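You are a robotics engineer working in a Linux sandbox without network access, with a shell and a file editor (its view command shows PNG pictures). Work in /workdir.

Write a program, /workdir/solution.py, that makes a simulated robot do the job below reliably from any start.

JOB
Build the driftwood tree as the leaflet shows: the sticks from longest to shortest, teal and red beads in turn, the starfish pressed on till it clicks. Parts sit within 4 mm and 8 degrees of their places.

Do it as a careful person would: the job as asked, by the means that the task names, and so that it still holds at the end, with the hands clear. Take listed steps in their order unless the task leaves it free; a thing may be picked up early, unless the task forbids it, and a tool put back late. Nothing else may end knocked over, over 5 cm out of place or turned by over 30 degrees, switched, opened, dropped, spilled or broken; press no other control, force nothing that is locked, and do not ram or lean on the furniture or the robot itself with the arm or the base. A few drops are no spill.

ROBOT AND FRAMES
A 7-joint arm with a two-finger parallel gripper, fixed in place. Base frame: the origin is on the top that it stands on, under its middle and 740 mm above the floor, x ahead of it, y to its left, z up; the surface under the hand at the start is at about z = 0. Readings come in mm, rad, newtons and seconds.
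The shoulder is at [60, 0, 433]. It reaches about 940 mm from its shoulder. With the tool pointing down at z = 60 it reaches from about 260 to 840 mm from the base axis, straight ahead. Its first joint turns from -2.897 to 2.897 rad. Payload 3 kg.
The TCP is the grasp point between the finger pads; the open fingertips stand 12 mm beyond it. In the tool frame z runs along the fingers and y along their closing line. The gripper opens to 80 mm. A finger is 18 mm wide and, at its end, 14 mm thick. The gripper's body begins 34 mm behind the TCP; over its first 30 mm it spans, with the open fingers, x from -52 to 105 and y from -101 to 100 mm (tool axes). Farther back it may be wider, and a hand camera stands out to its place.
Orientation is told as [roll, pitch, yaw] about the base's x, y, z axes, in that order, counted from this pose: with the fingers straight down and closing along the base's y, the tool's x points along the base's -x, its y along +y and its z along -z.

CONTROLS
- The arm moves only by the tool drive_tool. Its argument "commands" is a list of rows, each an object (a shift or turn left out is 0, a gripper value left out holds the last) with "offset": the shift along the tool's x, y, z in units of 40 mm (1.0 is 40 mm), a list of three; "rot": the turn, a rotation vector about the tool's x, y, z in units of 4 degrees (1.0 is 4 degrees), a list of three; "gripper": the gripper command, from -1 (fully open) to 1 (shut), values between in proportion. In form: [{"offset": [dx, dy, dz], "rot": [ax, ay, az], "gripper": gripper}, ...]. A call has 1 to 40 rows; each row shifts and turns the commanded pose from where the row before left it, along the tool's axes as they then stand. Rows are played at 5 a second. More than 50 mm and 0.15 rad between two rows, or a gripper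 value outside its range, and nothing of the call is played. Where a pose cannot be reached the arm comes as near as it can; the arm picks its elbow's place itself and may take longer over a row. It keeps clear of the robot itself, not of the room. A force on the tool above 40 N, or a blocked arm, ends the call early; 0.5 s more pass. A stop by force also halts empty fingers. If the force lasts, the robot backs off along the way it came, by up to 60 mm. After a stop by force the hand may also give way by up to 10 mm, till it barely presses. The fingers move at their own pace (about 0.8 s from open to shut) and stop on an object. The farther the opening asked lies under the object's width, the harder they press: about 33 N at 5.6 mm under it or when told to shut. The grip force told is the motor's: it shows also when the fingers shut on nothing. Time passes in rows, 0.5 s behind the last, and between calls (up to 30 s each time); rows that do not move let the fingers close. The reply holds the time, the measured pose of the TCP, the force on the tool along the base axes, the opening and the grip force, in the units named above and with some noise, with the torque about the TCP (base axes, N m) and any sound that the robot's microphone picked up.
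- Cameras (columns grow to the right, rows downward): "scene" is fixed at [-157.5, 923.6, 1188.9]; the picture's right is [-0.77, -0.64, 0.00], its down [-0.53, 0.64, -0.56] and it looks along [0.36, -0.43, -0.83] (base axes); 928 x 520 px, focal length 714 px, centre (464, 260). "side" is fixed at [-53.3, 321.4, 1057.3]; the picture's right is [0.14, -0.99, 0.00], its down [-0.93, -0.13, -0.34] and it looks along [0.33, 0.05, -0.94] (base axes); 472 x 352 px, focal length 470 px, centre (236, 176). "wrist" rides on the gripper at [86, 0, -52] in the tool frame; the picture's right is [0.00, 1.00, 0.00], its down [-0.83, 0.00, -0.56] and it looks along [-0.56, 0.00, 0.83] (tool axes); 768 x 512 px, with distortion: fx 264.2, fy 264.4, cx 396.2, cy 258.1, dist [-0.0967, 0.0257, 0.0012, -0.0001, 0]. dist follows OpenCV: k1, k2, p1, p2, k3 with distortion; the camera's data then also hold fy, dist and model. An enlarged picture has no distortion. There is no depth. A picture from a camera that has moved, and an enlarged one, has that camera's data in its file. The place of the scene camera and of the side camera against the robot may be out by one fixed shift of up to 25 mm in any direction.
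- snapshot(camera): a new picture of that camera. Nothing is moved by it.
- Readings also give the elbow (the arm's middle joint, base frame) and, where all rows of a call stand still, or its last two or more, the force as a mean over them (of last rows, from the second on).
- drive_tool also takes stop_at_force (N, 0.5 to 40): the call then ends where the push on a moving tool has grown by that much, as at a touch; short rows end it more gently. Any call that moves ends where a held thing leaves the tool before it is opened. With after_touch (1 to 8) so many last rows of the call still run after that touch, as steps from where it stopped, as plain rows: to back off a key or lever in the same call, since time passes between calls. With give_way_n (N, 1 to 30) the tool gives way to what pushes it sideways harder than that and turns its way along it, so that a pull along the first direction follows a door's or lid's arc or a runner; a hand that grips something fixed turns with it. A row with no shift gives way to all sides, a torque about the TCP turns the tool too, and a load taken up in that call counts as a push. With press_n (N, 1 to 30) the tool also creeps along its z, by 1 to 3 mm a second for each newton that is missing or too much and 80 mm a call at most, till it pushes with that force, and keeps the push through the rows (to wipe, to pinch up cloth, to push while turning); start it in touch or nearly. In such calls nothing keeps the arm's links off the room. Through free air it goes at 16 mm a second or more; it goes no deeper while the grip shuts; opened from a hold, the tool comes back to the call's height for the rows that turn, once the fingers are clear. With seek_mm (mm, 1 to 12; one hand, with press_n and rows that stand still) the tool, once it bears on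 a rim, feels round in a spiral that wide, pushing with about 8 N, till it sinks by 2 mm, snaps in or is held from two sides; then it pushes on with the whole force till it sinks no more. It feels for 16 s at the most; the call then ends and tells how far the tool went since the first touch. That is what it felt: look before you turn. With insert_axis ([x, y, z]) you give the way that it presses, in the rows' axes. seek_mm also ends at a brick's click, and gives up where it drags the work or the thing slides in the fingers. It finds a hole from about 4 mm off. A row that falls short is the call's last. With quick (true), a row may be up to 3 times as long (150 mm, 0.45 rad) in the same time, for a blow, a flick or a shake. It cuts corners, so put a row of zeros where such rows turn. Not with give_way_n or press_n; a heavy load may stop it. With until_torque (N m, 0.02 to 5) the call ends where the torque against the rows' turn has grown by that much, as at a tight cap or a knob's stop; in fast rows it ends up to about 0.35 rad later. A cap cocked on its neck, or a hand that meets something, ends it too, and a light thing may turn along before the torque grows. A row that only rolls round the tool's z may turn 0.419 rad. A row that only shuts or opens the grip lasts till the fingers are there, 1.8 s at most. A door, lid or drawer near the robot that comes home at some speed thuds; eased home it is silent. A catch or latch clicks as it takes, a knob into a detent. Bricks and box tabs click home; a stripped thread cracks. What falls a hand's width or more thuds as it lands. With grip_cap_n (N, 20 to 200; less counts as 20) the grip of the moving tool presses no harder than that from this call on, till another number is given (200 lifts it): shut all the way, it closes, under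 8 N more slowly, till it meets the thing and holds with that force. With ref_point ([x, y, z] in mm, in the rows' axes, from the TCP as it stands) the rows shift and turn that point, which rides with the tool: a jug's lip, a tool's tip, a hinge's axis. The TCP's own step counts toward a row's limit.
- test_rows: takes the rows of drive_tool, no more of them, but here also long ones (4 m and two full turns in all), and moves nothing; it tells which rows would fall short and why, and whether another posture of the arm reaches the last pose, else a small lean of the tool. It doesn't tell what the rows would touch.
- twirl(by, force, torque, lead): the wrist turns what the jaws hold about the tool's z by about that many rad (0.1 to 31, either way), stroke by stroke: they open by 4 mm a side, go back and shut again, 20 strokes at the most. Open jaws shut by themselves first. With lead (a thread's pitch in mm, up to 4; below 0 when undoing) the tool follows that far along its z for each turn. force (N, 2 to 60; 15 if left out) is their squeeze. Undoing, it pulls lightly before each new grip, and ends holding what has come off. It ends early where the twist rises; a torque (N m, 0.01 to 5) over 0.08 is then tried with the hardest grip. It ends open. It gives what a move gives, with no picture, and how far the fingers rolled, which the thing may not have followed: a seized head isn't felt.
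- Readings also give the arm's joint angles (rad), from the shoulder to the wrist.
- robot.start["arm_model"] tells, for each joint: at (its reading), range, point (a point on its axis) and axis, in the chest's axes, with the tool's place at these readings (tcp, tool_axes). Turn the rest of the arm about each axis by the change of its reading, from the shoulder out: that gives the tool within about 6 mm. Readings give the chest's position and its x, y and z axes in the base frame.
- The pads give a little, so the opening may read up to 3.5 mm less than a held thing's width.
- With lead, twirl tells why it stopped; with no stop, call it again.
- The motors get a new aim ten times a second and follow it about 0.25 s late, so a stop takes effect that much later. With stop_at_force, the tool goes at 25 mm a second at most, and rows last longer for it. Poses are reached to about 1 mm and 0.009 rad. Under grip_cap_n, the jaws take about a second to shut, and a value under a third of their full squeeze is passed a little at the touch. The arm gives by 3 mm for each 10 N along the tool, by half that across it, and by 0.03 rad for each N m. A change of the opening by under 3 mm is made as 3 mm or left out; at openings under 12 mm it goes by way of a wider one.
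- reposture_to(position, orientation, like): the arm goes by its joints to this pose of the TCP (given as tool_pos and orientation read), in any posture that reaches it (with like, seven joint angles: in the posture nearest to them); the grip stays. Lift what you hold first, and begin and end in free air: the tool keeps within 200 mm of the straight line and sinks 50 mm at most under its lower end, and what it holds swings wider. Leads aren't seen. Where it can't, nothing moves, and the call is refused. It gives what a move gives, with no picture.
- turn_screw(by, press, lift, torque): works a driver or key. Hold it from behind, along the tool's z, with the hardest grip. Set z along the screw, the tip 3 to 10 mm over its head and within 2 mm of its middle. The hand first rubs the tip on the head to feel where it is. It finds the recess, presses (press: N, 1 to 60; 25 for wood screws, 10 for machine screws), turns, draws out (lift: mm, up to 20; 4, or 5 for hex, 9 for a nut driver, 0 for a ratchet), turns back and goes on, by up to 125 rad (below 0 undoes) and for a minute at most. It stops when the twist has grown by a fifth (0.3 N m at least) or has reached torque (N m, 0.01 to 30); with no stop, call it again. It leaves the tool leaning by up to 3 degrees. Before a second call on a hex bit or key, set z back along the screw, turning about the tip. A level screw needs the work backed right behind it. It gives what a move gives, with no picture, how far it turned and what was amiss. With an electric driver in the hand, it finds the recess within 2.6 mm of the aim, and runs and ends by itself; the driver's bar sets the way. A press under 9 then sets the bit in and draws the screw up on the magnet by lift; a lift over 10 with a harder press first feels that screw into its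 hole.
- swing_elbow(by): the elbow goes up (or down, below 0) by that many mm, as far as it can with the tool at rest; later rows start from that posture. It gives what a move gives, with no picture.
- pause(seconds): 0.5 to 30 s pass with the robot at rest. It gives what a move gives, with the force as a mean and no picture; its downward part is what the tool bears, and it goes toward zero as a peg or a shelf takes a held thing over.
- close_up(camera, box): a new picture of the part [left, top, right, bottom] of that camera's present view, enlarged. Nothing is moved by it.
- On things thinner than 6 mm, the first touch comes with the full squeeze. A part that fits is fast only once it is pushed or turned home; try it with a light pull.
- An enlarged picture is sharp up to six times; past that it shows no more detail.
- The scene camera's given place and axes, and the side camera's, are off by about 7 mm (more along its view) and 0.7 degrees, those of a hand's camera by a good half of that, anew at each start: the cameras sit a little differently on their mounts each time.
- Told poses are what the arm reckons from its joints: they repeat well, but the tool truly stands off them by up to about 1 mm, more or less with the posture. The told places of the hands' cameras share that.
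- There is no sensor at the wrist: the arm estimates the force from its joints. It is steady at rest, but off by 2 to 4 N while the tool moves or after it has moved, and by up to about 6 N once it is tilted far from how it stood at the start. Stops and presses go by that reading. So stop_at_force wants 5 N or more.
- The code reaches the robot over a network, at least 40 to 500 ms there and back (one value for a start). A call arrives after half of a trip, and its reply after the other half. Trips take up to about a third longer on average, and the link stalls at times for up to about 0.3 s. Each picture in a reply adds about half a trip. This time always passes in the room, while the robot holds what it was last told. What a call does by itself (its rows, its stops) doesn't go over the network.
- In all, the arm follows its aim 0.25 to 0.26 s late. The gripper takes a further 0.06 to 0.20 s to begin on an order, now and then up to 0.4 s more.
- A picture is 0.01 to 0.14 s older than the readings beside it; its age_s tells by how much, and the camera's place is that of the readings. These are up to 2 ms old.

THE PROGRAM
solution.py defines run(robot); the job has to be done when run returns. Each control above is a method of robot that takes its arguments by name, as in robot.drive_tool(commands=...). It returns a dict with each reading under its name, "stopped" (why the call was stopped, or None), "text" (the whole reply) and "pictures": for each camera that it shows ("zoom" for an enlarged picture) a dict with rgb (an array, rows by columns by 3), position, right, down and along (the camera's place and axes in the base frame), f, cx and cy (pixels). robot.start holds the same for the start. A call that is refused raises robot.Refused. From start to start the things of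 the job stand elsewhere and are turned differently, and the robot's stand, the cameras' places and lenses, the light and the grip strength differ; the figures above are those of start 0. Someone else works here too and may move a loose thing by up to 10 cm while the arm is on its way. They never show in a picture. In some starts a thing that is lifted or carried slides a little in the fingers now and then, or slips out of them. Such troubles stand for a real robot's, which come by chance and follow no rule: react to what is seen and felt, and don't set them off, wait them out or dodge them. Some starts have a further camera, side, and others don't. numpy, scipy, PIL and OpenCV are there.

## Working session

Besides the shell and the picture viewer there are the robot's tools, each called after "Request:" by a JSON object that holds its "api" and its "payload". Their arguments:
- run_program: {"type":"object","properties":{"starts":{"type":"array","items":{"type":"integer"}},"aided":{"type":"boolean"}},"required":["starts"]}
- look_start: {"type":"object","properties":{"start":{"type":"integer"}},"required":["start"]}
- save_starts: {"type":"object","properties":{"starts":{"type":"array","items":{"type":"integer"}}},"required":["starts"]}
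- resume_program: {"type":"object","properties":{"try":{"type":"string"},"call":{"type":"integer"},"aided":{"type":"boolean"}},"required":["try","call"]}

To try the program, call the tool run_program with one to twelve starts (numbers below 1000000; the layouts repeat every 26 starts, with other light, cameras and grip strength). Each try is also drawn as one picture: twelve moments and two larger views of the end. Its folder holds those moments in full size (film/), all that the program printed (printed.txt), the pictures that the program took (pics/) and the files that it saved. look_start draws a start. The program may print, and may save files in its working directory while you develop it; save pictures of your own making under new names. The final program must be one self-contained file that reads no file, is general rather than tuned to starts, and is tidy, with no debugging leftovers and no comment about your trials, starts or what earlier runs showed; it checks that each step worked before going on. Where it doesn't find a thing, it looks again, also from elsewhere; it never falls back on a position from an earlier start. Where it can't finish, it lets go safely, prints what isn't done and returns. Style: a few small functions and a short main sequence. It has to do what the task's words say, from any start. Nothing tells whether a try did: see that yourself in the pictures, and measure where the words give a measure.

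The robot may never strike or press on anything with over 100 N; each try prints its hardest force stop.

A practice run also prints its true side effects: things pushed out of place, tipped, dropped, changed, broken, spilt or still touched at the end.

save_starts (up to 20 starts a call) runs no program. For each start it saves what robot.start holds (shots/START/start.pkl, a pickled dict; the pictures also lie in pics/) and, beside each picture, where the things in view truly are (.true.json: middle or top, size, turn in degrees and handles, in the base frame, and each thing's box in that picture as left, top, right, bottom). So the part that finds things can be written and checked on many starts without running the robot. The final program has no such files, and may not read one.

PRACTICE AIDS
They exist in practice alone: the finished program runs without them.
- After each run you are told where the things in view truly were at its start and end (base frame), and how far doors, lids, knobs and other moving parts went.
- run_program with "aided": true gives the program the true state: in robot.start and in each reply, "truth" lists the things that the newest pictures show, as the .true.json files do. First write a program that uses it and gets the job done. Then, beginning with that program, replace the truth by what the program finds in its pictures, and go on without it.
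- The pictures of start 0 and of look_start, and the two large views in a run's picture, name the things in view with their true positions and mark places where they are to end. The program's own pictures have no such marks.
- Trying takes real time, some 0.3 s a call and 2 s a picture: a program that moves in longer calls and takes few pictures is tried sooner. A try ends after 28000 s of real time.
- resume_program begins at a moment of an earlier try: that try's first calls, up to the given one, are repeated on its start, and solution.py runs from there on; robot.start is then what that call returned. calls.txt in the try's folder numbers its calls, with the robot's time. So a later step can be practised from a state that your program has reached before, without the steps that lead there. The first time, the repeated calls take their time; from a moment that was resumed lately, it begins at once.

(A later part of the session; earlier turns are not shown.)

```bash
cd /workdir && cat src/f_arm.py src/g_plan.py
```

```text
# ---------------------------------------------------------------- the arm

class Chain:
    """The arm's kinematics, for many postures at once."""

    def __init__(self, start):
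        model, chest = start["arm_model"], np.array(start["chest position"])
        self.at, (self.low, self.high) = np.array(model["at"]), np.array(model["range"]).T
        self.points, self.axes = model["point"] + chest, unit(np.array(model["axis"]))
        self.tool = frame(model["tcp"] + chest, Rotation.from_matrix(np.transpose(model["tool_axes"])).as_matrix())

    def forward(self, joints):
        """The tool's poses, and a point and the direction of each joint's axis."""
        pose, points, axes = np.tile(np.eye(4), (len(joints), 1, 1)), [], []
        for point, axis, angles in zip(self.points, self.axes, (joints - self.at).T):
            points.append(pose[:, :3] @ np.append(point, 1))
            axes.append(pose[:, :3, :3] @ axis)
            pose[:, :3, :3] = pose[:, :3, :3] @ Rotation.from_rotvec(np.outer(angles, axis)).as_matrix()
            pose[:, :3, 3] = points[-1] - pose[:, :3, :3] @ point
        return pose @ self.tool, np.stack(points, 1), np.stack(axes, 1)

    def inverse(self, poses, joints=None):
        """Joint angles for the poses, with the elbow up and the joints off their limits; and which are reached."""
        if joints is None:
            azimuth, _, yaw = np.radians(polar(poses).T[:3])
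            joints = np.outer(azimuth, np.eye(7)[0]) - np.outer(yaw, np.eye(7)[6]) + (0, 0.3, 0, 2, 0, 0.8, 0)
        for round_ in range(30):
            now, points, axes = self.forward(joints)
            twist = Rotation.from_matrix(poses[:, :3, :3] @ now[:, :3, :3].swapaxes(1, 2)).as_rotvec()
            error = np.hstack([(poses - now)[:, :3, 3] / 300, twist])[..., None]
            effect = np.concatenate([np.cross(axes, now[:, None, :3, 3] - points) / 300, axes], 2)
            undo = effect @ inv(effect.swapaxes(1, 2) @ effect + 1e-3 * np.eye(6))
            pull = np.clip(joints, self.low + 0.4, self.high - 0.4) - joints * (1, 1, 1.3, 1, 1, 1, 1)
            pull = pull[..., None] * 0.3 * (round_ < 24)
            step = (pull + undo @ (error - effect.swapaxes(1, 2) @ pull))[..., 0]
            step /= np.maximum(1, np.abs(step).max(1, keepdims=True) / 0.4)
            joints = np.clip(joints + step, self.low + 0.06, self.high - 0.06)
        return joints, norm(error[..., 0]) < 3e-3

    def bulk(self, joints):
        """Points on the undersides of balls that cover the wrist and the forearm."""
        tool, points, axes = self.forward(joints)
        balls = [(tool[:, :3, 3] - back * tool[:, :3, 2], 50) for back in (180, 238)]
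        balls += [(points[:, 5] - back * axes[:, 4] + side * axes[:, 5], radius) for back, side, radius in (
            (0, -3, 54), (0, 38, 54), (0, 79, 54), (65, 80, 38), (115, 75, 38), (165, 55, 46), (210, 0, 62), (290, 0, 62))]
        share = np.linspace(0, 1, 110)
        bowl = at_height(np.sqrt(share)[:, None] * heading(137.5 * np.arange(110)), -np.sqrt(1 - share))
        return np.concatenate([middle[:, None] + radius * bowl for middle, radius in balls], 1)


def polar(poses):
    """Azimuth and distance from the shoulder, yaw against the azimuth, tilt and height."""
    out = poses[..., :2, 3] - SHOULDER
    yaw = wrap(bearing(poses[..., :2, 1]) - bearing(out) - 135) + 45
    tilt = np.degrees(np.arctan2(poses[..., 2, 0], -poses[..., 2, 2]))
    return np.stack([bearing(out), norm(out), yaw, tilt, poses[..., 2, 3]], -1)


def posed(azimuth, distance, yaw, tilt, z):
    return frame(at_height(SHOULDER + distance * heading(azimuth), z), facing(azimuth + yaw, tilt))


def raised(pose, z=None):
    """The pose at another height; by default high enough to pass over everything."""
    z = 365 + max(0, -100 * pose[2, 0] - 10) if z is None else z
    return frame(at_height(pose[:2, 3], z), pose[:3, :3])


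class Arm:
    """Moves the hand and takes its pictures."""

    def __init__(self, robot):
        self.robot, self.chain, self.mount = robot, Chain(robot.start), np.eye(4)
        self.load, self.way_out = None, []
        self.lens = View(robot.start["pictures"]["wrist"], 80, self.mount)
        self.note(robot.start)

    def note(self, reply):
        self.pose = frame(reply["tool_pos"], Rotation.from_euler("xyz", reply["orientation"]).as_matrix() @ DOWN)
        self.joints, self.gap, self.reply = np.array(reply["joint angles"]), reply["finger_gap"], reply

    def rows(self, poses, step, angle):
        rows = []
        for last, pose in zip([self.pose, *poses], poses):
            change = inv(last) @ pose
            shift, twist = change[:3, 3], Rotation.from_matrix(change[:3, :3]).as_rotvec(degrees=True)
            count = int(max(norm(shift) / step, norm(twist) / angle)) + 1
            rows += [{"offset": list(spin(-twist * k / count) @ shift / count / 40), "rot": list(twist / count / 4)}
                     for k in range(count)]
        return rows

    def reaches(self, *poses):
        return "would fall short" not in self.robot.test_rows(commands=self.rows(poses, 2000, 90))["text"]

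    def move(self, *poses, step=35, **options):
        """Goes through the poses in straight lines; tells whether nothing stopped it."""
        rows = self.rows(poses, step, 7)
        for first in range(0, len(rows), 40):
            self.note(self.robot.drive_tool(commands=rows[first:first + 40], **options))
            if self.reply["stopped"]:
                return False
        return True

    def go(self, *poses, **options):
        if not self.move(*poses, **options):
            raise Trouble(f"the arm was stopped: {self.reply['stopped']}")

    def settle(self, pose):
        """Goes to the pose as exactly as the arm can tell."""
        for _ in range(4):
            self.go(pose)
            if norm((pose - self.pose)[:3, 3]) < 0.35:
                return

    def withdraw(self):
        """Goes up to the travelling height, by the way that it came down."""
        way = [pose for pose in self.way_out if pose[2, 3] > self.pose[2, 3]]
        if way or self.pose[2, 3] < raised(self.pose)[2, 3] - 10:
            self.go(*way or [raised(self.pose)], step=25)
        self.way_out = []

    def travel(self, pose, joints=None):
        """Swings about the shoulder, high over the table, and arrives in the wanted posture."""
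        self.withdraw()
        scale = np.array([10, 1, 5, 5, 1])
        corners = along([polar(self.pose) * scale, polar(pose) * scale], 34)[1:-1] / scale
        self.go(*(posed(*corner) for corner in corners), pose)
        joints = self.chain.inverse(pose[None])[0][0] if joints is None else joints
        if np.abs(joints - self.joints).max() > 0.12 or norm((pose - self.pose)[:3, 3]) > 5:
            angles = Rotation.from_matrix(pose[:3, :3] @ DOWN).as_euler("xyz")
            try:
                self.note(self.robot.reposture_to(position=list(pose[:3, 3]), orientation=list(angles), like=list(joints)))
            except self.robot.Refused:
                pass

    def grip(self, gap):
        self.note(self.robot.drive_tool(commands=[{"gripper": float(1 - min(gap, 80) / 40)}]))

    def lost_load(self):
        return self.gap < self.load[1].width - 5

    def release(self):
        self.grip(self.load[1].opening)
        self.load = None

    def view(self):
        return View(self.robot.snapshot(camera="wrist")["pictures"]["wrist"], self.gap, self.mount)

    def close_view(self, point, radius):
        """An enlarged view of everything within the radius of a point."""
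        point = carry(self.lens.tool @ inv(self.pose), point)[0]
        half = np.clip(self.lens.picture["f"] * radius / ((point - self.lens.eye) @ self.lens.axes[:, 2]), 45, 250)
        size, half = np.array(self.lens.rgb.shape[1::-1]), half * np.array([1.5, 1])
        middle = np.clip(self.lens.project(point), half, size - half)
        box = [int(side) for side in (*(middle - half), *(middle + half))]
        return View(self.robot.close_up(camera="wrist", box=box)["pictures"]["zoom"], self.gap, self.mount)


# ---------------------------------------------------------------- choosing grasps and ways

CROWDING_COST = np.array([0, 0.5, 2.5, np.inf])


def prism(corners, ys):
    outline = along([*corners, corners[0]], 4)
    return np.concatenate([np.insert(outline, 1, y, axis=1) for y in ys])


HAND = np.concatenate([
    prism([(-29, -113), (-20, -34), (20, -34), (29, -113)], np.linspace(-101, 101, 17)),
    prism([(-52, -84), (-52, -46), (-29, -46)], (-16, -8, 0, 8, 16)),
    prism([(28, -88), (79, -70), (78, -62), (97, -49), (111, -70), (92, -83), (30, -103)], (-14, -7, 0, 7, 14)),
    *(at_height(46 * heading(np.arange(0, 360, 10)), z) for z in (-110, -125, -140, -155)),
    prism([(-25, -150), (-25, -112), (25, -112), (25, -150)], (-90, -78, -66, -54))])


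def hand_points(gap):
    """Points on the hand, the camera and the fingers, in the tool's frame."""
    fingers = [(x, side * (gap / 2 + depth * min(14.5 + 0.3 * (12 - z), 27)), z) for x, side, depth, z in
               product((-9, -3, 3, 9), (-1, 1), (0, 0.5, 1), (12, 7, 2, -4, -12, -20, -28))]
    return np.concatenate([HAND, fingers])


def part_points(part):
    """Points on a part, in its own frame."""
    ends, radius, height = Part(part.kind, np.zeros(2), 0, part.length).bulk()
    if part.kind == "star":
        return np.concatenate([circle(13, 0, 12)[:, 0], 34 * Z + circle(33, 0, 5)[:, 0, ::-1]])
    outline = (along(ends, 10)[:, None] + (radius - 5) * heading(np.arange(0, 360, 60) + 30)).reshape(-1, 2)
    return np.concatenate([at_height(outline, 0), at_height(outline, height)])


@dataclass(eq=False)
class Grasp:
    """hold is the part's pose in the tool's frame; drag is how the closing fingers move it on the table."""
    hold: np.ndarray
    width: float
    opening: float
    cost: float
    drag: np.ndarray = field(default_factory=lambda: np.eye(4))

    def lever(self):
        """How far from the hole the fingers are."""
        return norm(inv(self.hold)[:2, 3])


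def grasp_at(part, xy, yaw, tilt, width, cost, z=None):
    """A grasp, given against the part as it lies; by default the fingertips stay just above the wood."""
    tool = frame(at_height(xy, z or 1.8 + heading(abs(tilt)) @ (12, 9)), facing(yaw, tilt))
    return Grasp(inv(tool) @ part.attitude(), width, width + 13, cost)


def notch_grasp(star, notch, yaw, tilt):
    """Takes the lying starfish between its arms; notch 0 has the fingers on both sides of the socket."""
    xy = (33.5, 0) - (9.7 - np.sign(90 - yaw) * 7 * np.tan(np.radians(tilt))) * heading(72 * notch)
    askew = tilt - 9 * heading(72 * notch + yaw)[0]
    return grasp_at(star, xy, 72 * notch + yaw, tilt, 40, (askew / 9) ** 2 + 2 * (notch != 0))


def grasps(part, tilts=(0, 7, 15, 25, 35, 42), from_end=34):
    """Grasps with which the camera sees the part's hole and the hand can bring it to the rod.

    A stick that is held just beside its hole is apt to swing when it is let go.
    """
    if part.lying:
        return [notch_grasp(part, 0, 0, tilt) for tilt in (-10, 0, 5, 9, 13, 18)]
    if part.kind == "star":
        return [grasp_at(part, (0, 0), 90, tilt, 11, abs(tilt - 20) / 60 + (z - 42) / 8, z)
                for z, tilt in product((42, 48), tilts) if tilt < 40]
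    offsets = {0: 0, 14: 1.5, -25: 1, 33: 0.1, 50: 0.2, -60: 0.25, 63: 0.25, 90: 1.4}
    return [grasp_at(part, (x, 0), 0, tilt, WIDTH[part.kind], offsets[x] + max(15 - tilt - x / 3, 0) / 25)
            for x, tilt in product(offsets, tilts)
            if abs(x) <= max(part.length / 2 - from_end, 0) and (tilt < 40 or part.length / 2 - x < 55)]


def rough_grasps(part):
    """Grasps that are good enough to move a part out of a tight spot."""
    if part.lying:
        return [notch_grasp(part, *way) for way in product((0, 2, 3), (0, 180), (-14, -9, -5, 0, 5, 9, 13, 18))]
    found = grasps(part, (-33, -25, -17, -8, 0, 7, 15, 25, 35, 40, 45), 30)
    drags = [(0, -19), (0, 19)] + [*product((-25, 25), (-14, 0, 14)), (-45, 0), (45, 0)] * bool(part.length)
    if part.kind in PROFILE:
        found += [grasp_at(part, (x, 0), 0, tilt, WIDTH[part.kind], 1) for x, tilt in ((-4, -33), (4, 51), (5, 54))]
    pairs = product(list(found), drags)
    if part.kind == "star":
        pairs = product(grasps(part, (-17, -8, 0, 8, 17)), product((-65, -50, -30, 30, 50, 65), [0]))
    for grasp, (angle, shift) in pairs:
        pivot = frame(inv(grasp.hold)[:3, 3])
        drag = pivot @ frame(np.zeros(3), turn("z", angle)) @ frame(shift * Y) @ inv(pivot)
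        opening = (grasp.width + 18 * heading(abs(angle))[1]) / heading(angle)[0] + 2 * abs(shift) + 11
        found.append(replace(grasp, drag=drag, opening=min(opening, 80), cost=grasp.cost + 3 + abs(angle) / 20))
    return found


def righting_grasps(part):
    """For a toppled stick, poses with one finger beside it; for a round part, steep grasps across its hole."""
    if part.kind == "stick":
        return [grasp_at(part, (0, y), 0, tilt, 67, abs(tilt) / 30, 17 + heading(abs(tilt)) @ (12, 9))
                for y, tilt in product((-28, 28), (-15, 0, 15, 30))]
    return [grasp_at(part, (0, 0), 90, tilt, WIDTH[part.kind], tilt < 0) for tilt in (-30, -20, 35, 45)]


def turned(part, step=15):
    """The part in all the turns that look the same."""
    step = 360 if part.lying else step if part.kind in PROFILE and not part.toppled else 180
    return [replace(part, yaw=part.yaw + extra) for extra in range(0, 360, step)]


def hand_costs(rate, poses, part, grasp):
    """How crowded it is at each pose for the hand and for a part between its fingers; inf where they would touch."""
    load = [carry(grasp.hold, part_points(part))] if grasp.opening else []
    return CROWDING_COST[rate(carry(poses, np.concatenate([hand_points(grasp.opening), *load])))]


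def arm_costs(chain, rate, poses, costs, joints=None):
    """The costs of the poses with the arm's awkwardness added, and the joint angles for them."""
    free, angles, costs = np.isfinite(costs), np.zeros((len(poses), 7)), np.array(costs)
    if free.any():
        angles[free], reached = chain.inverse(poses[free], None if joints is None else np.tile(joints, (free.sum(), 1)))
        slack = np.minimum(angles[free] - chain.low, chain.high - angles[free]).min(1)
        costs[free] += np.where(reached, CROWDING_COST[rate(chain.bulk(angles[free]))], np.inf)
        costs[free] += 3 * np.maximum(0.35 - slack, 0) + 0.3 * np.abs(angles[free, 2]) + 0.03 * np.abs(angles[free, 6])
    return costs, angles


def way_up(chain, rate, part, grasp, pose, joints):
    """A free way from a grasp on the table to the travelling height, and the joint angles up there; or None."""
    azimuth, distance, _, tilt, _ = polar(pose)
    lift, back = part.bulk()[2] + 22 - pose[2, 3], -14 * (tilt > 48) * pose[:2, 2]
    shifts = [np.zeros(2)] * bool(distance > 300) + [
        max(350 - distance, 60) * heading(azimuth + angle) for angle in (0, 35, -35, 75, -75, 120, -120, 180)]
    for shift in shifts:
        out = pose[:2, 3] + shift - SHOULDER
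        corners = pose[:3, 3] + [(0, 0, 0), (*back, lift), (*(shift * 55 / max(norm(shift), 55)), lift + 3), (*shift, 200)]
        corners = [*corners, at_height(SHOULDER + unit(out) * max(norm(out), 300), raised(pose)[2, 3])]
        poses = np.array([frame(point, pose[:3, :3]) for point in along(corners, 14)[1:]])
        costs, angles = arm_costs(chain, rate, poses, hand_costs(rate, poses, part, grasp), joints)
        if np.isfinite(costs).all() and np.abs(np.diff(angles, axis=0)).max() < 0.3 and norm(out) > 270:
            return [frame(corner, pose[:3, :3]) for corner in corners], angles[-1]
    return None


def table_options(chain, table, part, spots, choice):
    """Spot, grasp, way up and posture for each way to have the part in hand at one of the spots, the best first.

    The order is shuffled a little for a part that has given trouble more than once.
    """
    rate, places = table.crowding(part), np.array([spot.pose() for spot in spots])
    poses = [places @ grasp.drag @ inv(grasp.hold) for grasp in choice]
    whims = np.random.default_rng(part.failures).random(len(choice)) * np.clip(part.failures - 1, 0, 3)
    costs = [hand_costs(rate, pose, part, grasp) + grasp.cost + whim for pose, grasp, whim in zip(poses, choice, whims)]
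    poses = np.reshape(poses, (-1, 4, 4))
    costs, angles = arm_costs(chain, rate, poses, np.ravel(costs))
    for index in np.argsort(costs)[:min(40 + len(spots), np.isfinite(costs).sum())]:
        grasp, spot = choice[index // len(spots)], spots[index % len(spots)]
        way = way_up(chain, rate, spot, grasp, poses[index], angles[index])
        if way:
            yield spot, grasp, *way


def lookouts(pose, part):
    """Two poses beside the one that holds the part over the rod's tip; the camera sees the tip from both."""
    over = raised(pose, pose[2, 3] + ROD_TOP + 14 - (pose @ part)[2, 3])
    side = np.clip(0.55 * norm((part - View.LENS)[:3, 3]), 58, 95)
    return [over @ frame(side * Y), over @ frame(-side * Y)]


def lowest(table, part, grasp):
    """The height to which the part can be brought down the rod before the rod's tip meets the hand."""
    around = carry(inv(grasp.hold), np.concatenate([hand_points(grasp.width), [(0, 0, -200)]]))
    depth = np.min(around[norm(around[:, :2]) < 6.5, 2], initial=300) - 6
    return table.tops()[-1] if part.kind == "star" else max(table.tops()[-1] + 0.7, ROD_TOP - depth)


def rod_options(chain, table, part, choice, direction):
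    """For each grasp the cost, the tool's pose and the posture of the best way to let go on the rod."""
    rate, seat, poses, costs = table.crowding(part, True), table.tops()[-1], [], []
    if part.kind == "stick":
        yaws, extra = direction + FAN[part.length] + np.array([0, 180]), 0
    else:
        yaws = direction + np.arange(0, 360, 15 if part.kind == "star" else 30)
        extra = 8 * (np.abs(wrap(yaws - direction - 90, 180)) > 1) * (part.kind == "star")
    for grasp in choice:
        z = lowest(table, part, grasp)
        low = [frame(at_height(table.stand.xy, z), turn("z", yaw)) @ inv(grasp.hold) for yaw in yaws]
        poses.append(np.array([[pose, *lookouts(pose, grasp.hold), raised(pose)] for pose in low]))
        costs.append(hand_costs(rate, poses[-1], part, grasp) + np.reshape(extra + (z - seat) / (30 if part.length else 70), (-1, 1)))
    costs, angles = arm_costs(chain, table.crowding(part), np.reshape(poses, (-1, 4, 4)), np.ravel(costs))
    angles = angles.reshape(len(choice), -1, 4, 7)
    costs = np.where(np.ptp(angles, axis=2).max(2) < 1.3, costs.reshape(len(choice), -1, 4).max(2), np.inf)
    return [(costs[k, best], poses[k][best, 0], angles[k, best, 3]) for k, best in enumerate(costs.argmin(1))]


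def direct_options(chain, table, part):
    """The ways to take a part so that it can go straight onto the rod."""
    choice = grasps(part)
    choice = [replace(grasp, cost=grasp.cost + option[0])
              for grasp, option in zip(choice, rod_options(chain, table, part, choice, table.direction))]
    return table_options(chain, table, part, turned(part), choice)


def blocked_parts(chain, table):
    """Plays the rest of the build through; gives the parts that could not be taken directly in their turn."""
    future = copy(table)
    while part := len(future.tree) < len(STEPS) and future.next_part():
        if part.toppled or not any(direct_options(chain, future, part)):
            yield part
        future.stack(part, table.direction + FAN.get(part.length, 0))


def best_direction(chain, table):
    """The direction for the sticks that is easy to build and overhangs the fewest loose parts."""
    def cost(direction):
        tree = replace(table.stand, kind="stick", length=max(FAN))
        fan = np.concatenate([along(replace(tree, length=length, yaw=direction + angle).bulk()[0], 10)
                              for length, angle in FAN.items()])
        total = sum(4 * np.exp((45 - norm(fan - part.xy).min()) / 20) for part in table.parts if part.kind != "trunk")
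        for part in table.parts:
            if part.kind == "star" or part.length in list(FAN)[:3]:
                usual = [grasp for grasp in grasps(part) if grasp.cost < 0.3][-3:]
                total += min(20, *(option[0] for option in rod_options(chain, table, part, usual, direction)))
        return total
    return min(range(0, 180, 12), key=cost)


def free_spots(table, part):
    """Places on open wood, within easy reach, to put a part down."""
    room, spots = table.room(part), []
    for _ in range(8):
        xy = table.GRID.reshape(-1, 2)[room.argmax()]
        room[norm(table.GRID - xy) < 50] = -np.inf
        yaws = bearing(xy - SHOULDER) + np.arange(-90, 91 if part.lying else 270, 30)
        spots += [replace(part, xy=xy, yaw=yaw) for yaw in yaws]
    return spots


def slide_options(chain, table, part):
    """Like table_options, for shut fingertips that press on the part and slide it to the spot."""
    rate, room, height = table.crowding(part), table.room(part), 14.5 if part.lying else part.bulk()[2]
    offsets = {33 * part.lying + side * max(part.length / 2 - 17, 0) for side in (-1, 1)}
    presses = [grasp_at(part, (x, 0), yaw, tilt, 0, abs(tilt) / 20 + abs(x) / 100, height + heading(abs(tilt)) @ (12, 9))
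               for x, yaw, tilt in product(offsets, range(0, 360, 15), (-35, 0, 12, 25, 35))]
    presses = [replace(press, opening=0) for press in presses]
    goals = part.xy + np.multiply.outer((40, 80, 130, 190), heading(part.yaw + np.arange(0, 360, 15))).reshape(-1, 2)
    tracks = [(goal, np.array([replace(part, xy=xy).pose() for xy in along([part.xy, goal], 15)[2:]]))
              for goal in goals[np.argsort(-room[table.cells(goals)])]]
    for goal, track in [pair for pair in tracks if rate(carry(pair[1], part_points(part))).max() < 3][:16]:
        choice = [replace(press, cost=press.cost + hand_costs(rate, track @ inv(press.hold), part, press).max())
                  for press in presses]
        for spot, press, *_ in islice(table_options(chain, table, part, [replace(part, xy=goal)], choice), 3):
            yield from ((spot, *option[1:]) for option in table_options(chain, table, part, [part], [press]))
```

```bash
cd /workdir && cat src/h_main.py; cat dbg.sh
```

```text
# ---------------------------------------------------------------- looking

def survey(arm, table):
    """Looks over the whole table, from other places too if something is missing; tells whether all is there."""
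    pairs = []
    arm.grip(80)
    for distance, first in ((470, -99), (600, -82), (370, -82)):
        azimuths = np.arange(first, 100, 33) * (1 if polar(arm.pose)[0] < 0 else -1)
        for azimuth, yaw in zip(azimuths, (90, -90) * 4):
            arm.travel(posed(azimuth, distance, yaw, 22, 410))
            left = arm.view()
            arm.go(arm.pose @ frame(40 * Y))
            pairs.append((left, arm.view()))
        if not table.stand:
            arm.mount = true_mount(Plan(view.mounted(np.eye(4))) for pair in pairs for view in pair)
        pairs = [[view.mounted(arm.mount) for view in pair] for pair in pairs]
        points = np.concatenate([relief(*pair) for pair in pairs])
        if table.take_stock([Plan(view) for pair in pairs for view in pair], points):
            return True
    return False


def plan_over(arm, xy):
    """A picture of a place from above."""
    azimuth, distance = bearing(xy - SHOULDER), np.clip(norm(xy - SHOULDER), 350, 660)
    arm.travel(posed(azimuth, distance, 90 if polar(arm.pose)[2] > -20 else -90, 22, 365))
    return Plan(arm.view())


def look_at(arm, table, part):
    """Looks at a part and its surroundings; tells whether the part is seen."""
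    plan = plan_over(arm, part.xy)
    if part in table.refresh(plan) and part.kind != "star":
        return True
    seen = star_in([plan], part.xy, 150) if part.kind == "star" else part.failures and table.toppled_in([plan], part)
    if seen and part.kind in PROFILE:
        view = arm.close_view(at_height(seen.xy, 12), 30)
        guesses = [replace(seen, toppled=False), *(replace(seen, yaw=yaw) for yaw in range(0, 360, 15))]
        seen = max((outline_fit(view, guess) for guess in guesses), key=lambda pair: pair[0])[1]
    if seen:
        part.xy, part.yaw, part.lying, part.toppled = seen.xy, seen.yaw, seen.lying, seen.toppled
    return bool(seen)


def measured(arm, spot):
    """The spot of a part on the table as a close view shows it, or None if the part is not there."""
    pose, height = spot.pose(), HEIGHT[spot.kind]
    if spot.kind == "star" or spot.toppled:
        share, spot = outline_fit(arm.close_view(carry(pose, height / 2.2 * Z)[0], 16 + height / 2), spot)
        return spot if share > 0.25 else None
    view = arm.close_view(at_height(spot.xy, height), 22)
    pose = hole_fit(view, spot.kind, pose, np.array([5, 5, 10, 0, 0, 0]))
    if pose is None or abs(pose[2, 3]) > 2 + 0.1 * (view.eye[2] - height):
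        return None
    steep = view.eye[2] > height + 60
    return replace(spot, xy=view.onto(carry(pose, height * Z)[0], height) if steep else pose[:2, 3])


def held(arm):
    """The grasp as a close view shows it now. A part that keeps failing to show clearly is left to the touch."""
    part, grasp = arm.load
    meant, roll = arm.pose @ grasp.hold, 10 * (part.kind in PROFILE)
    if part.kind == "star":
        view = arm.close_view(carry(meant, 20 * Z)[0], 42)
        pose, share = fit([view], star_outline, meant, np.array([3, 3, 3, 4, 4, 4]), (4, 2, 1, 0.6))
        pose = pose if share > (0.18 if part.lying else 0.11) else None
    else:
        view = arm.close_view(carry(meant, HEIGHT[part.kind] * Z)[0], 20)
        pose = hole_fit(view, part.kind, meant, np.array([3, 3, 2, roll, roll, 0]))
    if pose is None and part.failures > 1:
        pose = meant
    lean, shift = (np.inf, np.inf) if pose is None else norm((pose - meant)[:3, 2:].T)
    if arm.lost_load() or max(20 * lean, shift - grasp.lever() / 20) > 5 + min(part.failures, 3):
        raise Trouble(f"the {part.kind} has slipped")
    return replace(grasp, hold=inv(arm.pose) @ (frame(pose[:3, 3], meant[:3, :3]) if roll else pose))


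def find_rod(arm, table, pose, joints):
    """Measures the rod's tip from both sides of the held part; if it is not there, looks for the stone first."""
    for _ in range(2):
        pose = frame(at_height(table.stand.xy - (pose @ arm.load[1].hold)[:2, 3], 0)) @ pose
        arm.travel(raised(pose), joints)
        views = []
        for lookout in lookouts(pose, held(arm).hold):
            arm.go(lookout)
            views.append(arm.close_view(at_height(table.stand.xy, ROD_TOP - 10), 28))
        xy = rod_fit(views, table.stand.xy, max(table.tops()[-1] + 4, 245))
        if xy is not None:
            table.stand.xy = xy
            return
        table.follow_stand(plan_over(arm, table.stand.xy))
    if arm.load[0].failures < 2:
        raise Trouble("the rod is not where it was seen")


def sits(arm, table):
    """Whether the newest part is seen around the rod, on top of the others; the trunk is told by its darkness."""
    plan, ring = plan_over(arm, table.stand.xy), heading(np.arange(0, 360, 20))
    top, stone = at_height(table.stand.xy + 7.5 * ring, table.tops()[-1]), at_height(table.stand.xy + 50 * ring, 35)
    kind = min(("stick", "teal", "red"), key=lambda kind: np.median(norm(plan.behind(plan.tint, top) - TINT[kind])))
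    dark = np.median(plan.behind(plan.light, stone)) - np.median(plan.behind(plan.light, top)) > 0.62
    return table.tree[-1].kind == ("trunk" if kind == "stick" and dark else kind)


# ---------------------------------------------------------------- handling

def first_reachable(arm, options):
    """Goes over the first option whose way down the robot itself also accepts."""
    for spot, grasp, way, joints in islice(options, 8):
        arm.travel(way[-1], joints)
        if arm.reaches(*way[::-1]):
            return spot, grasp, way
    return None


def touch_down(arm, pose):
    """Feels down toward a pose and a little beyond; tells whether the hand came to rest near it."""
    free = arm.move(raised(pose, pose[2, 3] + 3), stop_at_force=7)
    free = free and arm.move(raised(pose, pose[2, 3] - 6), step=1, stop_at_force=6)
    return not free and arm.pose[2, 3] < pose[2, 3] + 14


def pick(arm, part, options):
    """Takes the part and lifts it; tells whether there was a way to."""
    chosen = first_reachable(arm, options)
    if not chosen:
        return False
    spot, grasp, way = chosen
    arm.grip(grasp.opening)
    arm.way_out = way[1:]
    arm.go(way[3], *([way[2] + 0.4 * (way[3] - way[2])] if part.kind == "star" else way[2:0:-1]))
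    seen = measured(arm, spot) or (part.failures > 2 and spot)
    if not seen or norm(seen.xy - spot.xy) > 7 + min(part.failures, 4):
        raise Trouble(f"the {part.kind} is not where it was seen")
    way[:2] = [seen.pose() @ inv(spot.pose()) @ pose for pose in way[:2]]
    arm.way_out = way[1:]
    arm.go(*way[2:0:-1] if part.kind == "star" else way[1:2])
    arm.settle(way[1])
    if not arm.move(way[0], stop_at_force=8) and arm.pose[2, 3] > way[0][2, 3] + 2.5:
        raise Trouble(f"the fingers met something above the {part.kind}")
    hold = inv(arm.pose) @ seen.pose() @ grasp.drag
    arm.grip(0)
    if not -10 < arm.gap - grasp.width < 4:
        arm.grip(grasp.opening)
        raise Trouble(f"the fingers did not close on the {part.kind}")
    arm.load = part, replace(grasp, hold=hold, width=arm.gap, opening=grasp.width + 13, drag=np.eye(4))
    arm.withdraw()
    return True


def put_down(arm, table):
    """Lays the held part on open wood, or else back where it was."""
    part, grasp = arm.load
    for last in False, False, False, True:
        spots = [replace(part)] if last else free_spots(table, part)
        chosen = first_reachable(arm, table_options(arm.chain, table, part, spots, [grasp]))
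        if chosen:
            spot, _, way = chosen
            arm.way_out = way[1:]
            arm.go(*way[3:0:-1])
            if touch_down(arm, way[0]) or last:
                arm.release()
                part.xy, part.yaw = spot.xy, spot.yaw
                return arm.withdraw()
            table.clutter[norm(table.GRID - spot.xy) < 60] += table.OFF_TABLE
    raise Trouble(f"there is no room to put the {part.kind} down")


def reach_for(arm, part, options):
    """Brings the hand to just above the first option that can be reached; gives its spot and its pose."""
    chosen = first_reachable(arm, options)
    if not chosen:
        raise Trouble(f"the hand cannot get at the {part.kind}")
    spot, grasp, way = chosen
    arm.grip(grasp.opening)
    arm.way_out = way[1:]
    arm.go(*way[3:0:-1])
    return spot, way[0]


def slide_out(arm, table, part):
    """Slides a part that the hand does not fit around toward open wood."""
    spot, pose = reach_for(arm, part, slide_options(arm.chain, table, part))
    if not touch_down(arm, pose):
        raise Trouble(f"the {part.kind} is not where it was seen")
    arm.way_out, start = [], arm.pose
    arm.move(raised(start, start[2, 3] - 1), frame(at_height(spot.xy - part.xy, -1)) @ start, step=3, stop_at_force=20)
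    part.xy = part.xy + (arm.pose - start)[:2, 3]
    arm.withdraw()


def set_upright(arm, table, part):
    """Gets a toppled part back on its face: a stick by a rising push at its top, a round one by a turn of the hand."""
    options = list(islice(table_options(arm.chain, table, part, turned(part), righting_grasps(part)), 4))
    if options and part.kind == "stick":
        _, pose = reach_for(arm, part, options)
        arm.go(pose, stop_at_force=7)
        arm.way_out = []
        arm.move(frame(at_height(22 * unit(pose[:2, 3] - part.xy), 12)) @ pose, stop_at_force=7)
    elif pick(arm, part, options):
        tilt, part.toppled = polar(arm.pose)[3], False
        arm.load = part, grasp_at(part, (0, 0), 0, tilt - 65 * np.sign(tilt), arm.gap, 0)
        put_down(arm, table)
    else:
        slide_out(arm, table, part)


def enter(arm, table, yaw):
    """Feels the held part's hole onto the rod's tip; gives the grasp that did it."""
    for nudge in (0, 0), *(2 * heading(np.arange(45, 360, 90))):
        grasp = held(arm)
        over = frame(at_height(table.stand.xy + nudge, ROD_TOP + 4), turn("z", yaw)) @ inv(grasp.hold)
        arm.go(raised(over, over[2, 3] + 8))
        arm.settle(over)
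        free = arm.move(raised(over, over[2, 3] - 13), step=2.5, stop_at_force=7)
        if free or (arm.pose @ grasp.hold)[2, 3] < ROD_TOP - 6:
            return held(arm) if grasp.lever() > 20 else grasp
        arm.go(raised(arm.pose, over[2, 3] + 8))
    raise Trouble(f"the {arm.load[0].kind} does not go onto the rod")


def press_home(arm, seat):
    """Pushes the starfish down to about this height of the tool; tells whether it clicked."""
    arm.move(raised(arm.pose, seat), step=1, stop_at_force=6)
    z = arm.pose[2, 3]
    while not any(sound in str(arm.reply.get("heard")) for sound in ("snap", "click")):
        z -= 0.6
        if z < seat - 12 or arm.reply["wrist_force"][2] > 31:
            return False
        arm.move(raised(arm.pose, z))
    return True


def thread(arm, table):
    """Puts the held part on the rod and lowers it as far as the hand can follow."""
    part, grasp = arm.load
    (cost, pose, joints), = rod_options(arm.chain, table, part, [grasp], table.direction)
    if not np.isfinite(cost):
        raise Trouble(f"the hand cannot bring the {part.kind} to the rod")
    yaw = bearing((pose @ grasp.hold)[:2, 0])
    find_rod(arm, table, pose, joints)
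    try:
        grasp = enter(arm, table, yaw)
        z = arm.pose[2, 3] + lowest(table, part, grasp) - (arm.pose @ grasp.hold)[2, 3]
        if part.kind == "star":
            table.clicked = press_home(arm, z)
        else:
            arm.move(raised(arm.pose, z), stop_at_force=12)
    except Trouble:
        if not arm.lost_load():
            raise
    table.stack(part, yaw)
    arm.release()
    if part.kind == "star":
        arm.grip(80)
        arm.go(arm.pose @ frame(-45 * Z))
    arm.withdraw()


def turn_back(arm, table, swing, slack):
    """Turns the newest stick about the rod, loosely between the fingers: a squeeze would drive its tapered end out."""
    stick, below, rod = table.tree[-1], copy(table), at_height(table.stand.xy, 0)
    below.tree = table.tree[:-1]
    choice = [grasp for grasp in grasps(stick, (-20, 0, 15, 25, 35, 42), 20)
              if lowest(below, stick, grasp) < below.tops()[-1] + 1]
    cost, pose, joints = min(rod_options(arm.chain, below, stick, choice, table.direction + swing), key=lambda way: way[0])
    if np.isfinite(cost):
        arm.travel(raised(pose), joints)
        arm.grip(45)
        arm.go(raised(pose, pose[2, 3] + 35))
        if arm.move(pose, stop_at_force=7):
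            arm.grip(WIDTH["stick"] - 2)
            angle = np.copysign(min(abs(swing) + slack, 25), -swing)
            arm.move(frame(rod, turn("z", angle)) @ frame(-rod) @ pose, step=3, stop_at_force=9)
            arm.grip(45)
        arm.withdraw()


def straighten(arm, table):
    """Checks the newest stick's direction and corrects it if it has swung about the rod."""
    stick, place = table.tree[-1], at_height(table.stand.xy, table.tops()[-2])
    for slack in range(1, 7):
        swing = wrap(stick_yaw(plan_over(arm, table.stand.xy).view, stick.length, place) - stick.yaw, 180)
        if abs(swing) < 3.5:
            return
        turn_back(arm, table, swing, slack)
    print(f"The stick of {stick.length} mm may still be turned.")


# ---------------------------------------------------------------- the job

def locate(arm, table, part):
    """Looks at a part and sets it upright if it has toppled; tells whether it is seen."""
    for _ in range(4):
        seen = look_at(arm, table, part)
        if not part.toppled or not seen:
            return seen
        set_upright(arm, table, part)
    raise Trouble(f"the {part.kind} stays on its side")


def move_aside(arm, table, part):
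    """Moves a part from a tight spot to open wood, or else a neighbour that hems it in."""
    part.moves += 1
    for loose in part, *table.neighbours(part):
        locate(arm, table, loose)
        if pick(arm, loose, table_options(arm.chain, table, loose, turned(loose, 5), rough_grasps(loose))):
            return put_down(arm, table)
    slide_out(arm, table, part)


def add(arm, table, part):
    """One try at putting a part on the tree. If it is not seen there, it is looked for on the table."""
    locate(arm, table, part)
    if not pick(arm, part, direct_options(arm.chain, table, part)):
        part.failures += part.moves > 1
        return move_aside(arm, table, part)
    thread(arm, table)
    if not (table.clicked if part.kind == "star" else sits(arm, table)):
        top = table.tree.pop()
        table.parts.append(replace(top, xy=table.stand.xy, failures=part.failures + 1))
        if survey(arm, table) or (part.kind, part.length) not in table.missing():
            return
        table.stack(top, top.yaw)
    if part.kind == "stick":
        straighten(arm, table)


def next_job(arm, table):
    """What to do next, and with which part: before a stick goes on, what it could put out of reach is moved aside."""
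    if not table.next_part():
        survey(arm, table)
    part = table.next_part()
    for other in blocked_parts(arm.chain, table) if part and part.kind == "stick" else []:
        if other is not part and other.moves < 3:
            return move_aside, other
    return add, part


def recover(arm, table, part):
    """Gets the hand up and empty, and finds out where the part now is."""
    arm.note(arm.robot.pause(seconds=1))
    part, grasp = arm.load or (part, None)
    if grasp and arm.lost_load():
        part.xy = (arm.pose @ grasp.hold)[:2, 3]
        arm.release()
    arm.withdraw()
    if arm.load:
        put_down(arm, table)
    part.failures += 1
    if part in table.parts and not (look_at(arm, table, part) and part.failures % 3):
        survey(arm, table)


def build(arm, table):
    """Adds the parts in their order, as long as there is progress."""
    effort, part = Counter(), None
    while (step := len(table.tree)) < len(STEPS) and effort[step] < 50:
        try:
            effort[step] += 1
            if part:
                recover(arm, table, part)
            job, part = next_job(arm, table)
            if not part:
                return
            effort[step] += 3 * (job is add)
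            job(arm, table, part)
            part = None
        except (Trouble, arm.robot.Refused) as trouble:
            print(f"Trying again: {trouble}.")


def finish(arm, table):
    """Presses on the starfish's top if it has not clicked yet, and takes the hand away."""
    azimuth, distance = polar(table.stand.pose())[:2]
    if len(table.tree) == len(STEPS) and not table.clicked:
        arm.travel(posed(azimuth, distance, 0, 0, 365))
        arm.grip(0)
        table.clicked = press_home(arm, table.tops()[-1] + 11)
    if arm.load:
        put_down(arm, table)
    arm.travel(posed(azimuth - np.copysign(25, azimuth), 450, 0, 0, 420))


def run(robot):
    arm, table = Arm(robot), Table()
    try:
        survey(arm, table)
        if table.stand:
            table.direction = best_direction(arm.chain, table)
            build(arm, table)
            finish(arm, table)
    except (Trouble, robot.Refused) as trouble:
        print(f"Stopped: {trouble}.")
    undone = [f"{kind} {length or ''}".strip() for kind, length in STEPS[len(table.tree):]]
    undone += ["the starfish's click"] * (not table.clicked)
    print("Not done: " + ", ".join(undone) if undone else "The tree is built.")
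# usage: dbg.sh run t0 t1
awk -v a=$2 -v b=$3 '$1>=a && $1<=b' runs/$1/debug.txt | grep -vE "^ *[0-9.]+ (add|thread|enter|recover|move_aside|pick|held) TROUBLE|fit share (1.00|0.9)|(add|thread|enter) \(" | sed -E 's/; the commanded pose[a-zA-Z,'"'"' ]*//; s/np.float64//g; s/ \[[0-9.]+s, view/ [v/; s/the force on the tool changed by as much as was asked/touch/; s/(measured|held|pick) \(.*\) ->/\1/' | cut -c1-${4:-170}
```

```bash
cd /workdir && sh dbg.sh 040_start144 895 935 200; echo ------; grep -n -i "slipped" runs/040_start137/debug.txt | cut -c1-160; echo -----; sh dbg.sh 040_start150 160 200 200
```

```text
  896.2 sits () -> True [v 122]
  897.8    fit share 0.59 shift [-0.13 -0.15  0.  ] turn [0.  0.  0.6]
  897.8 stick_yaw () -> 46.56 [v 123]
  897.8 straighten () -> None [v 123]
  904.8 look_at (<teal [ 223.8 -447.2] 0>) -> True [v 124]
  909.9 first_reachable () -> (<teal [ 223.8 -447.2] 285>, <grasp at [-0.   0.  16.8] rv [ 0. 35.  0.] w 22.0>, (<pose [ 223.8 -447.2   16.8] [-5. 35.]>)) [v 124]
  914.2    fit share 0.89 shift [ 0.56 -1.09 -3.05] turn [0. 0. 0.]
  914.2    fit share 0.89 shift [-0.06  0.41  1.62] turn [0. 0. 0.]
  914.2    fit share 0.89 shift [-0.29  1.28  1.62] turn [0. 0. 0.]
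  914.2 measured <teal [ 223.8 -446.5] 285> [v 125]
  921.6    reply stopped in row 1: the force on the tool passed its limit at 40 N (the readings are from after the stop)[224.1, -447.4, 18.1] [-1.2, 1.9, 5.2] 19.9 []
  925.5 pick True [v 125]
  926.8    reply stopped in row 3: the held thing left the tool[283.4, -396.4, 363.7] [-4.0, 2.4, 1.6] 0.0 []
  933.4 look_at (<teal [ 256.2 -431.2] 0>) -> True [v 126]
  933.4 recover (<teal [ 256.2 -431.2] 0>) -> None [v 126]
  935.0 look_at (<teal [ 256.4 -431.2] 0>) -> True [v 127]
------
201:  478.9 held TROUBLE the red has slipped
202:  478.9 thread TROUBLE the red has slipped
203:  478.9 add TROUBLE the red has slipped
364:  792.8 held TROUBLE the red has slipped
365:  792.8 enter TROUBLE the red has slipped
366:  792.8 thread TROUBLE the red has slipped
367:  792.8 add TROUBLE the red has slipped
388:  848.3 held TROUBLE the red has slipped
389:  848.3 thread TROUBLE the red has slipped
390:  848.3 add TROUBLE the red has slipped
470:  999.0 held TROUBLE the teal has slipped
471:  999.0 thread TROUBLE the teal has slipped
472:  999.0 add TROUBLE the teal has slipped
493: 1055.3 held TROUBLE the teal has slipped
494: 1055.3 thread TROUBLE the teal has slipped
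495: 1055.3 add TROUBLE the teal has slipped
516: 1112.2 held TROUBLE the teal has slipped
517: 1112.2 thread TROUBLE the teal has slipped
518: 1112.2 add TROUBLE the teal has slipped
-----
  165.0 sits () -> True [v 20]
  170.7 look_at (<stick108 [ 493.6 -130. ] -141>) -> True [v 21]
  176.7 first_reachable () -> (<stick108 [ 493.6 -130. ] -141>, <grasp at [ 0.   0.  15.7] rv [ 0. 15.  0.] w 28.0>, (<pose [ 493.6 -130.    15.7] [191.  15.]>)) [v 21]
  180.9    reply stopped in row 10: the arm was blocked (forearm on something outside)[493.0, -129.3, 145.6] [1.3, 0.0, -0.6] 68.4 []
  190.6 look_at (<stick108 [ 493.6 -128.2] -141>) -> True [v 22]
  190.6 recover (<stick108 [ 493.6 -128.2] -141>) -> None [v 22]
  196.1 look_at (<stick108 [ 493.8 -128.6] -141>) -> True [v 23]
  196.1 first_reachable () -> None [v 23]
  196.1 pick False [v 23]
  198.2 look_at (<stick78 [ 413.2 -190.4] 165>) -> True [v 24]
```

```bash
cd /workdir && cat src/debug.py; cat lg.py; ls runs/040_start150 runs/040_start150/film
```

```text
# ---- dev logging (not part of the final program)
import pickle, time, traceback
cv2.setNumThreads(1)
LOG = {"views": [], "calls": [], "truth": {}}
OUT = open("debug.txt", "w")
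ARM = []
def short(x):
    if isinstance(x, Part): return f"<{x.kind}{int(x.length) or ''} {np.round(x.xy,1)} {x.yaw:.0f}{' lying' if x.lying else ''}{' toppled' if x.toppled else ''}>"
    if isinstance(x, Grasp):
        t = inv(x.hold); return f"<grasp at {np.round(t[:3,3],1)} rv {np.round(Rotation.from_matrix(DOWN@t[:3,:3]).as_rotvec(degrees=True),1)} w {x.width:.1f}>"
    if isinstance(x, np.ndarray) and x.shape == (4, 4): return f"<pose {np.round(x[:3,3],1)} {np.round(polar(x)[2:4])}>"
    if isinstance(x, np.ndarray): return str(np.round(x, 2))
    if isinstance(x, (tuple, list)): return "(" + ", ".join(map(short, x[:3] if len(x) < 4 else x[:1])) + ")"
    if isinstance(x, float): return f"{x:.2f}"
    return str(x)[:90] if isinstance(x, (str, int, bool, np.bool_, type(None))) else ""
def say(*a):
    print(f"{ARM[0].reply['clock'] if ARM else 0:7.1f}", *a, file=OUT, flush=True)
def traced(name, keep=False):
    f = globals()[name]
    def g(*a, **k):
        t = time.process_time()
        try:
            r = f(*a, **k)
        except Trouble as e:
            say(name, "TROUBLE", e); raise
        say(name, short([x for x in a if isinstance(x, (Part, str))]), "->", short(r), f"[{time.process_time()-t:.1f}s, view {len(LOG['views'])-1}]")
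        return r
    globals()[name] = g
for _n in ("survey", "true_mount", "best_direction", "look_at", "measured", "first_reachable", "pick", "put_down", "held", "rod_fit", "enter", "press_home", "slide_out", "touch_down", "thread", "add", "star_in", "sits", "move_aside", "recover", "set_upright", "straighten", "stick_yaw", "turn_back"):
    if _n in globals(): traced(_n)
_fit = fit
def fit(views, shape, pose, slack, reaches):
    r = _fit(views, shape, pose, slack, reaches)
    say("   fit share %.2f shift %s turn %s" % (r[1], np.round((r[0]-pose)[:3,3],2), np.round(Rotation.from_matrix(r[0][:3,:3]@pose[:3,:3].T).as_rotvec(degrees=True),1)))
    LOG["calls"].append(("fit", len(LOG["views"]) - 1, len(views), pose, r[0], [v.project(seen_outline(shape, r[0], v)[0]) for v in views]))
    return r
def _keep(f):
    def g(self, *a):
        v = f(self, *a); p = dict(v.picture); p["rgb"] = cv2.imencode(".jpg", p["rgb"], [1, 97])[1]
        LOG["views"].append((p, v.gap, self.mount, self.pose)); return v
    return g
Arm.view, Arm.close_view = _keep(Arm.view), _keep(Arm.close_view)
_note = Arm.note
def note(self, reply):
    ARM[:] = [self]; _note(self, reply)
    if reply["clock"] > 2700: raise RuntimeError("too long")
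    if any(f.name == "press_home" for f in traceback.extract_stack()): say("   press", reply["tool_pos"], reply["wrist_force"])
    if reply.get("stopped") or reply.get("heard") or "short" in reply["text"]:
        say("   reply", reply.get("stopped"), reply.get("heard"), reply["tool_pos"], reply["wrist_force"], reply["finger_gap"], [l for l in reply["text"].split("\n") if "short" in l][:1])
Arm.note = note
_stock = Table.take_stock
def take_stock(self, *a):
    r = _stock(self, *a); say("stock", r, short(self.stand), " ".join(map(short, self.parts))); LOG.setdefault("tables", []).append(([vars(p).copy() for p in self.parts], vars(self.stand).copy(), np.float16(self.clutter))); return r
Table.take_stock = take_stock
class Proxy:
    def __init__(self, r): self._r = r
    def __getattr__(self, n):
        f = getattr(self._r, n)
        if n not in ("snapshot", "close_up"): return f
        def g(**k):
            r = f(**k); LOG["truth"][len(LOG["views"])] = r.get("truth"); return r
        return g
def verdict(robot):
    T = robot.snapshot(camera="scene").get("truth"); LOG["end"] = T
    if not T: return
    T = T["things"] if isinstance(T, dict) else T
    st = [t for t in T if "stand" in t["name"]][0]
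    on = sorted((t for t in T if t is not st and norm(np.subtract(t["centre"], st["centre"])[:2]) < 6), key=lambda t: t["centre"][2])
    d = [wrap(t["yaw"] - FAN[min(FAN, key=lambda l: abs(l - t["size"][0]))] - TABLE[0].direction, 180) for t in on if "stick" in t["name"]]
    print("on rod", len(on), "top", on and on[-1]["foot_top_z"], "fan errors", np.round(d).astype(int), "tilt", max([t["tilt"] for t in on] or [0]))
TABLE = []
_init = Table.__init__
def init(self): _init(self); TABLE.append(self)
Table.__init__ = init
_run = run
def run(robot):
    try:
        _run(Proxy(robot)); verdict(robot)
    except Exception:
        say(traceback.format_exc()); print(traceback.format_exc()[-400:])
    finally:
        LOG["start"] = {k: v for k, v in robot.start.items() if k != "pictures"}
        pickle.dump(LOG, open("log.pkl", "wb"))
import pickle,cv2,numpy as np,glob,sys
def log(run):
    L=pickle.load(open(glob.glob(f'runs/{run}*/log.pkl')[0] if '_' not in run else f'runs/{run}/log.pkl','rb'))
    return L
def view(C,L,i):
    p,gap,mount,pose=L['views'][i]; p=dict(p); p['rgb']=cv2.imdecode(p['rgb'],1); return C.View(p,gap,mount)
def overlay(L,i,w=480):
    p=L['views'][i][0]; im=cv2.imdecode(p['rgb'],1).copy()
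    for c in L['calls']:
        if c[0]=='fit' and c[1]-c[2]<i<=c[1]:
            for u,v in c[5][i-c[1]+c[2]-1]: cv2.circle(im,(int(u*8),int(v*8)),12,(0,255,0),-1,cv2.LINE_AA,3)
    im=cv2.resize(im,(w,w*2//3),interpolation=cv2.INTER_AREA); cv2.putText(im,str(i),(5,20),0,.6,(255,255,0),2); return im
if __name__=='__main__':
    import dev
    L=log(sys.argv[1]); ids=list(eval(sys.argv[2])); cols=int(sys.argv[3]) if len(sys.argv)>3 else 3
    dev.show('a',[overlay(L,i,1440//max(cols,2)) for i in ids],cols)
runs/040_start150:
calls.txt
debug.txt
film
film.png
log.pkl
pics
printed.txt
solution.py

runs/040_start150/film:
00_0s.png
01_49s.png
02_140s.png
03_202s.png
04_292s.png
05_414s.png
06_635s.png
07_878s.png
08_1084s.png
09_1276s.png
10_1577s.png
11_1710s.png
```

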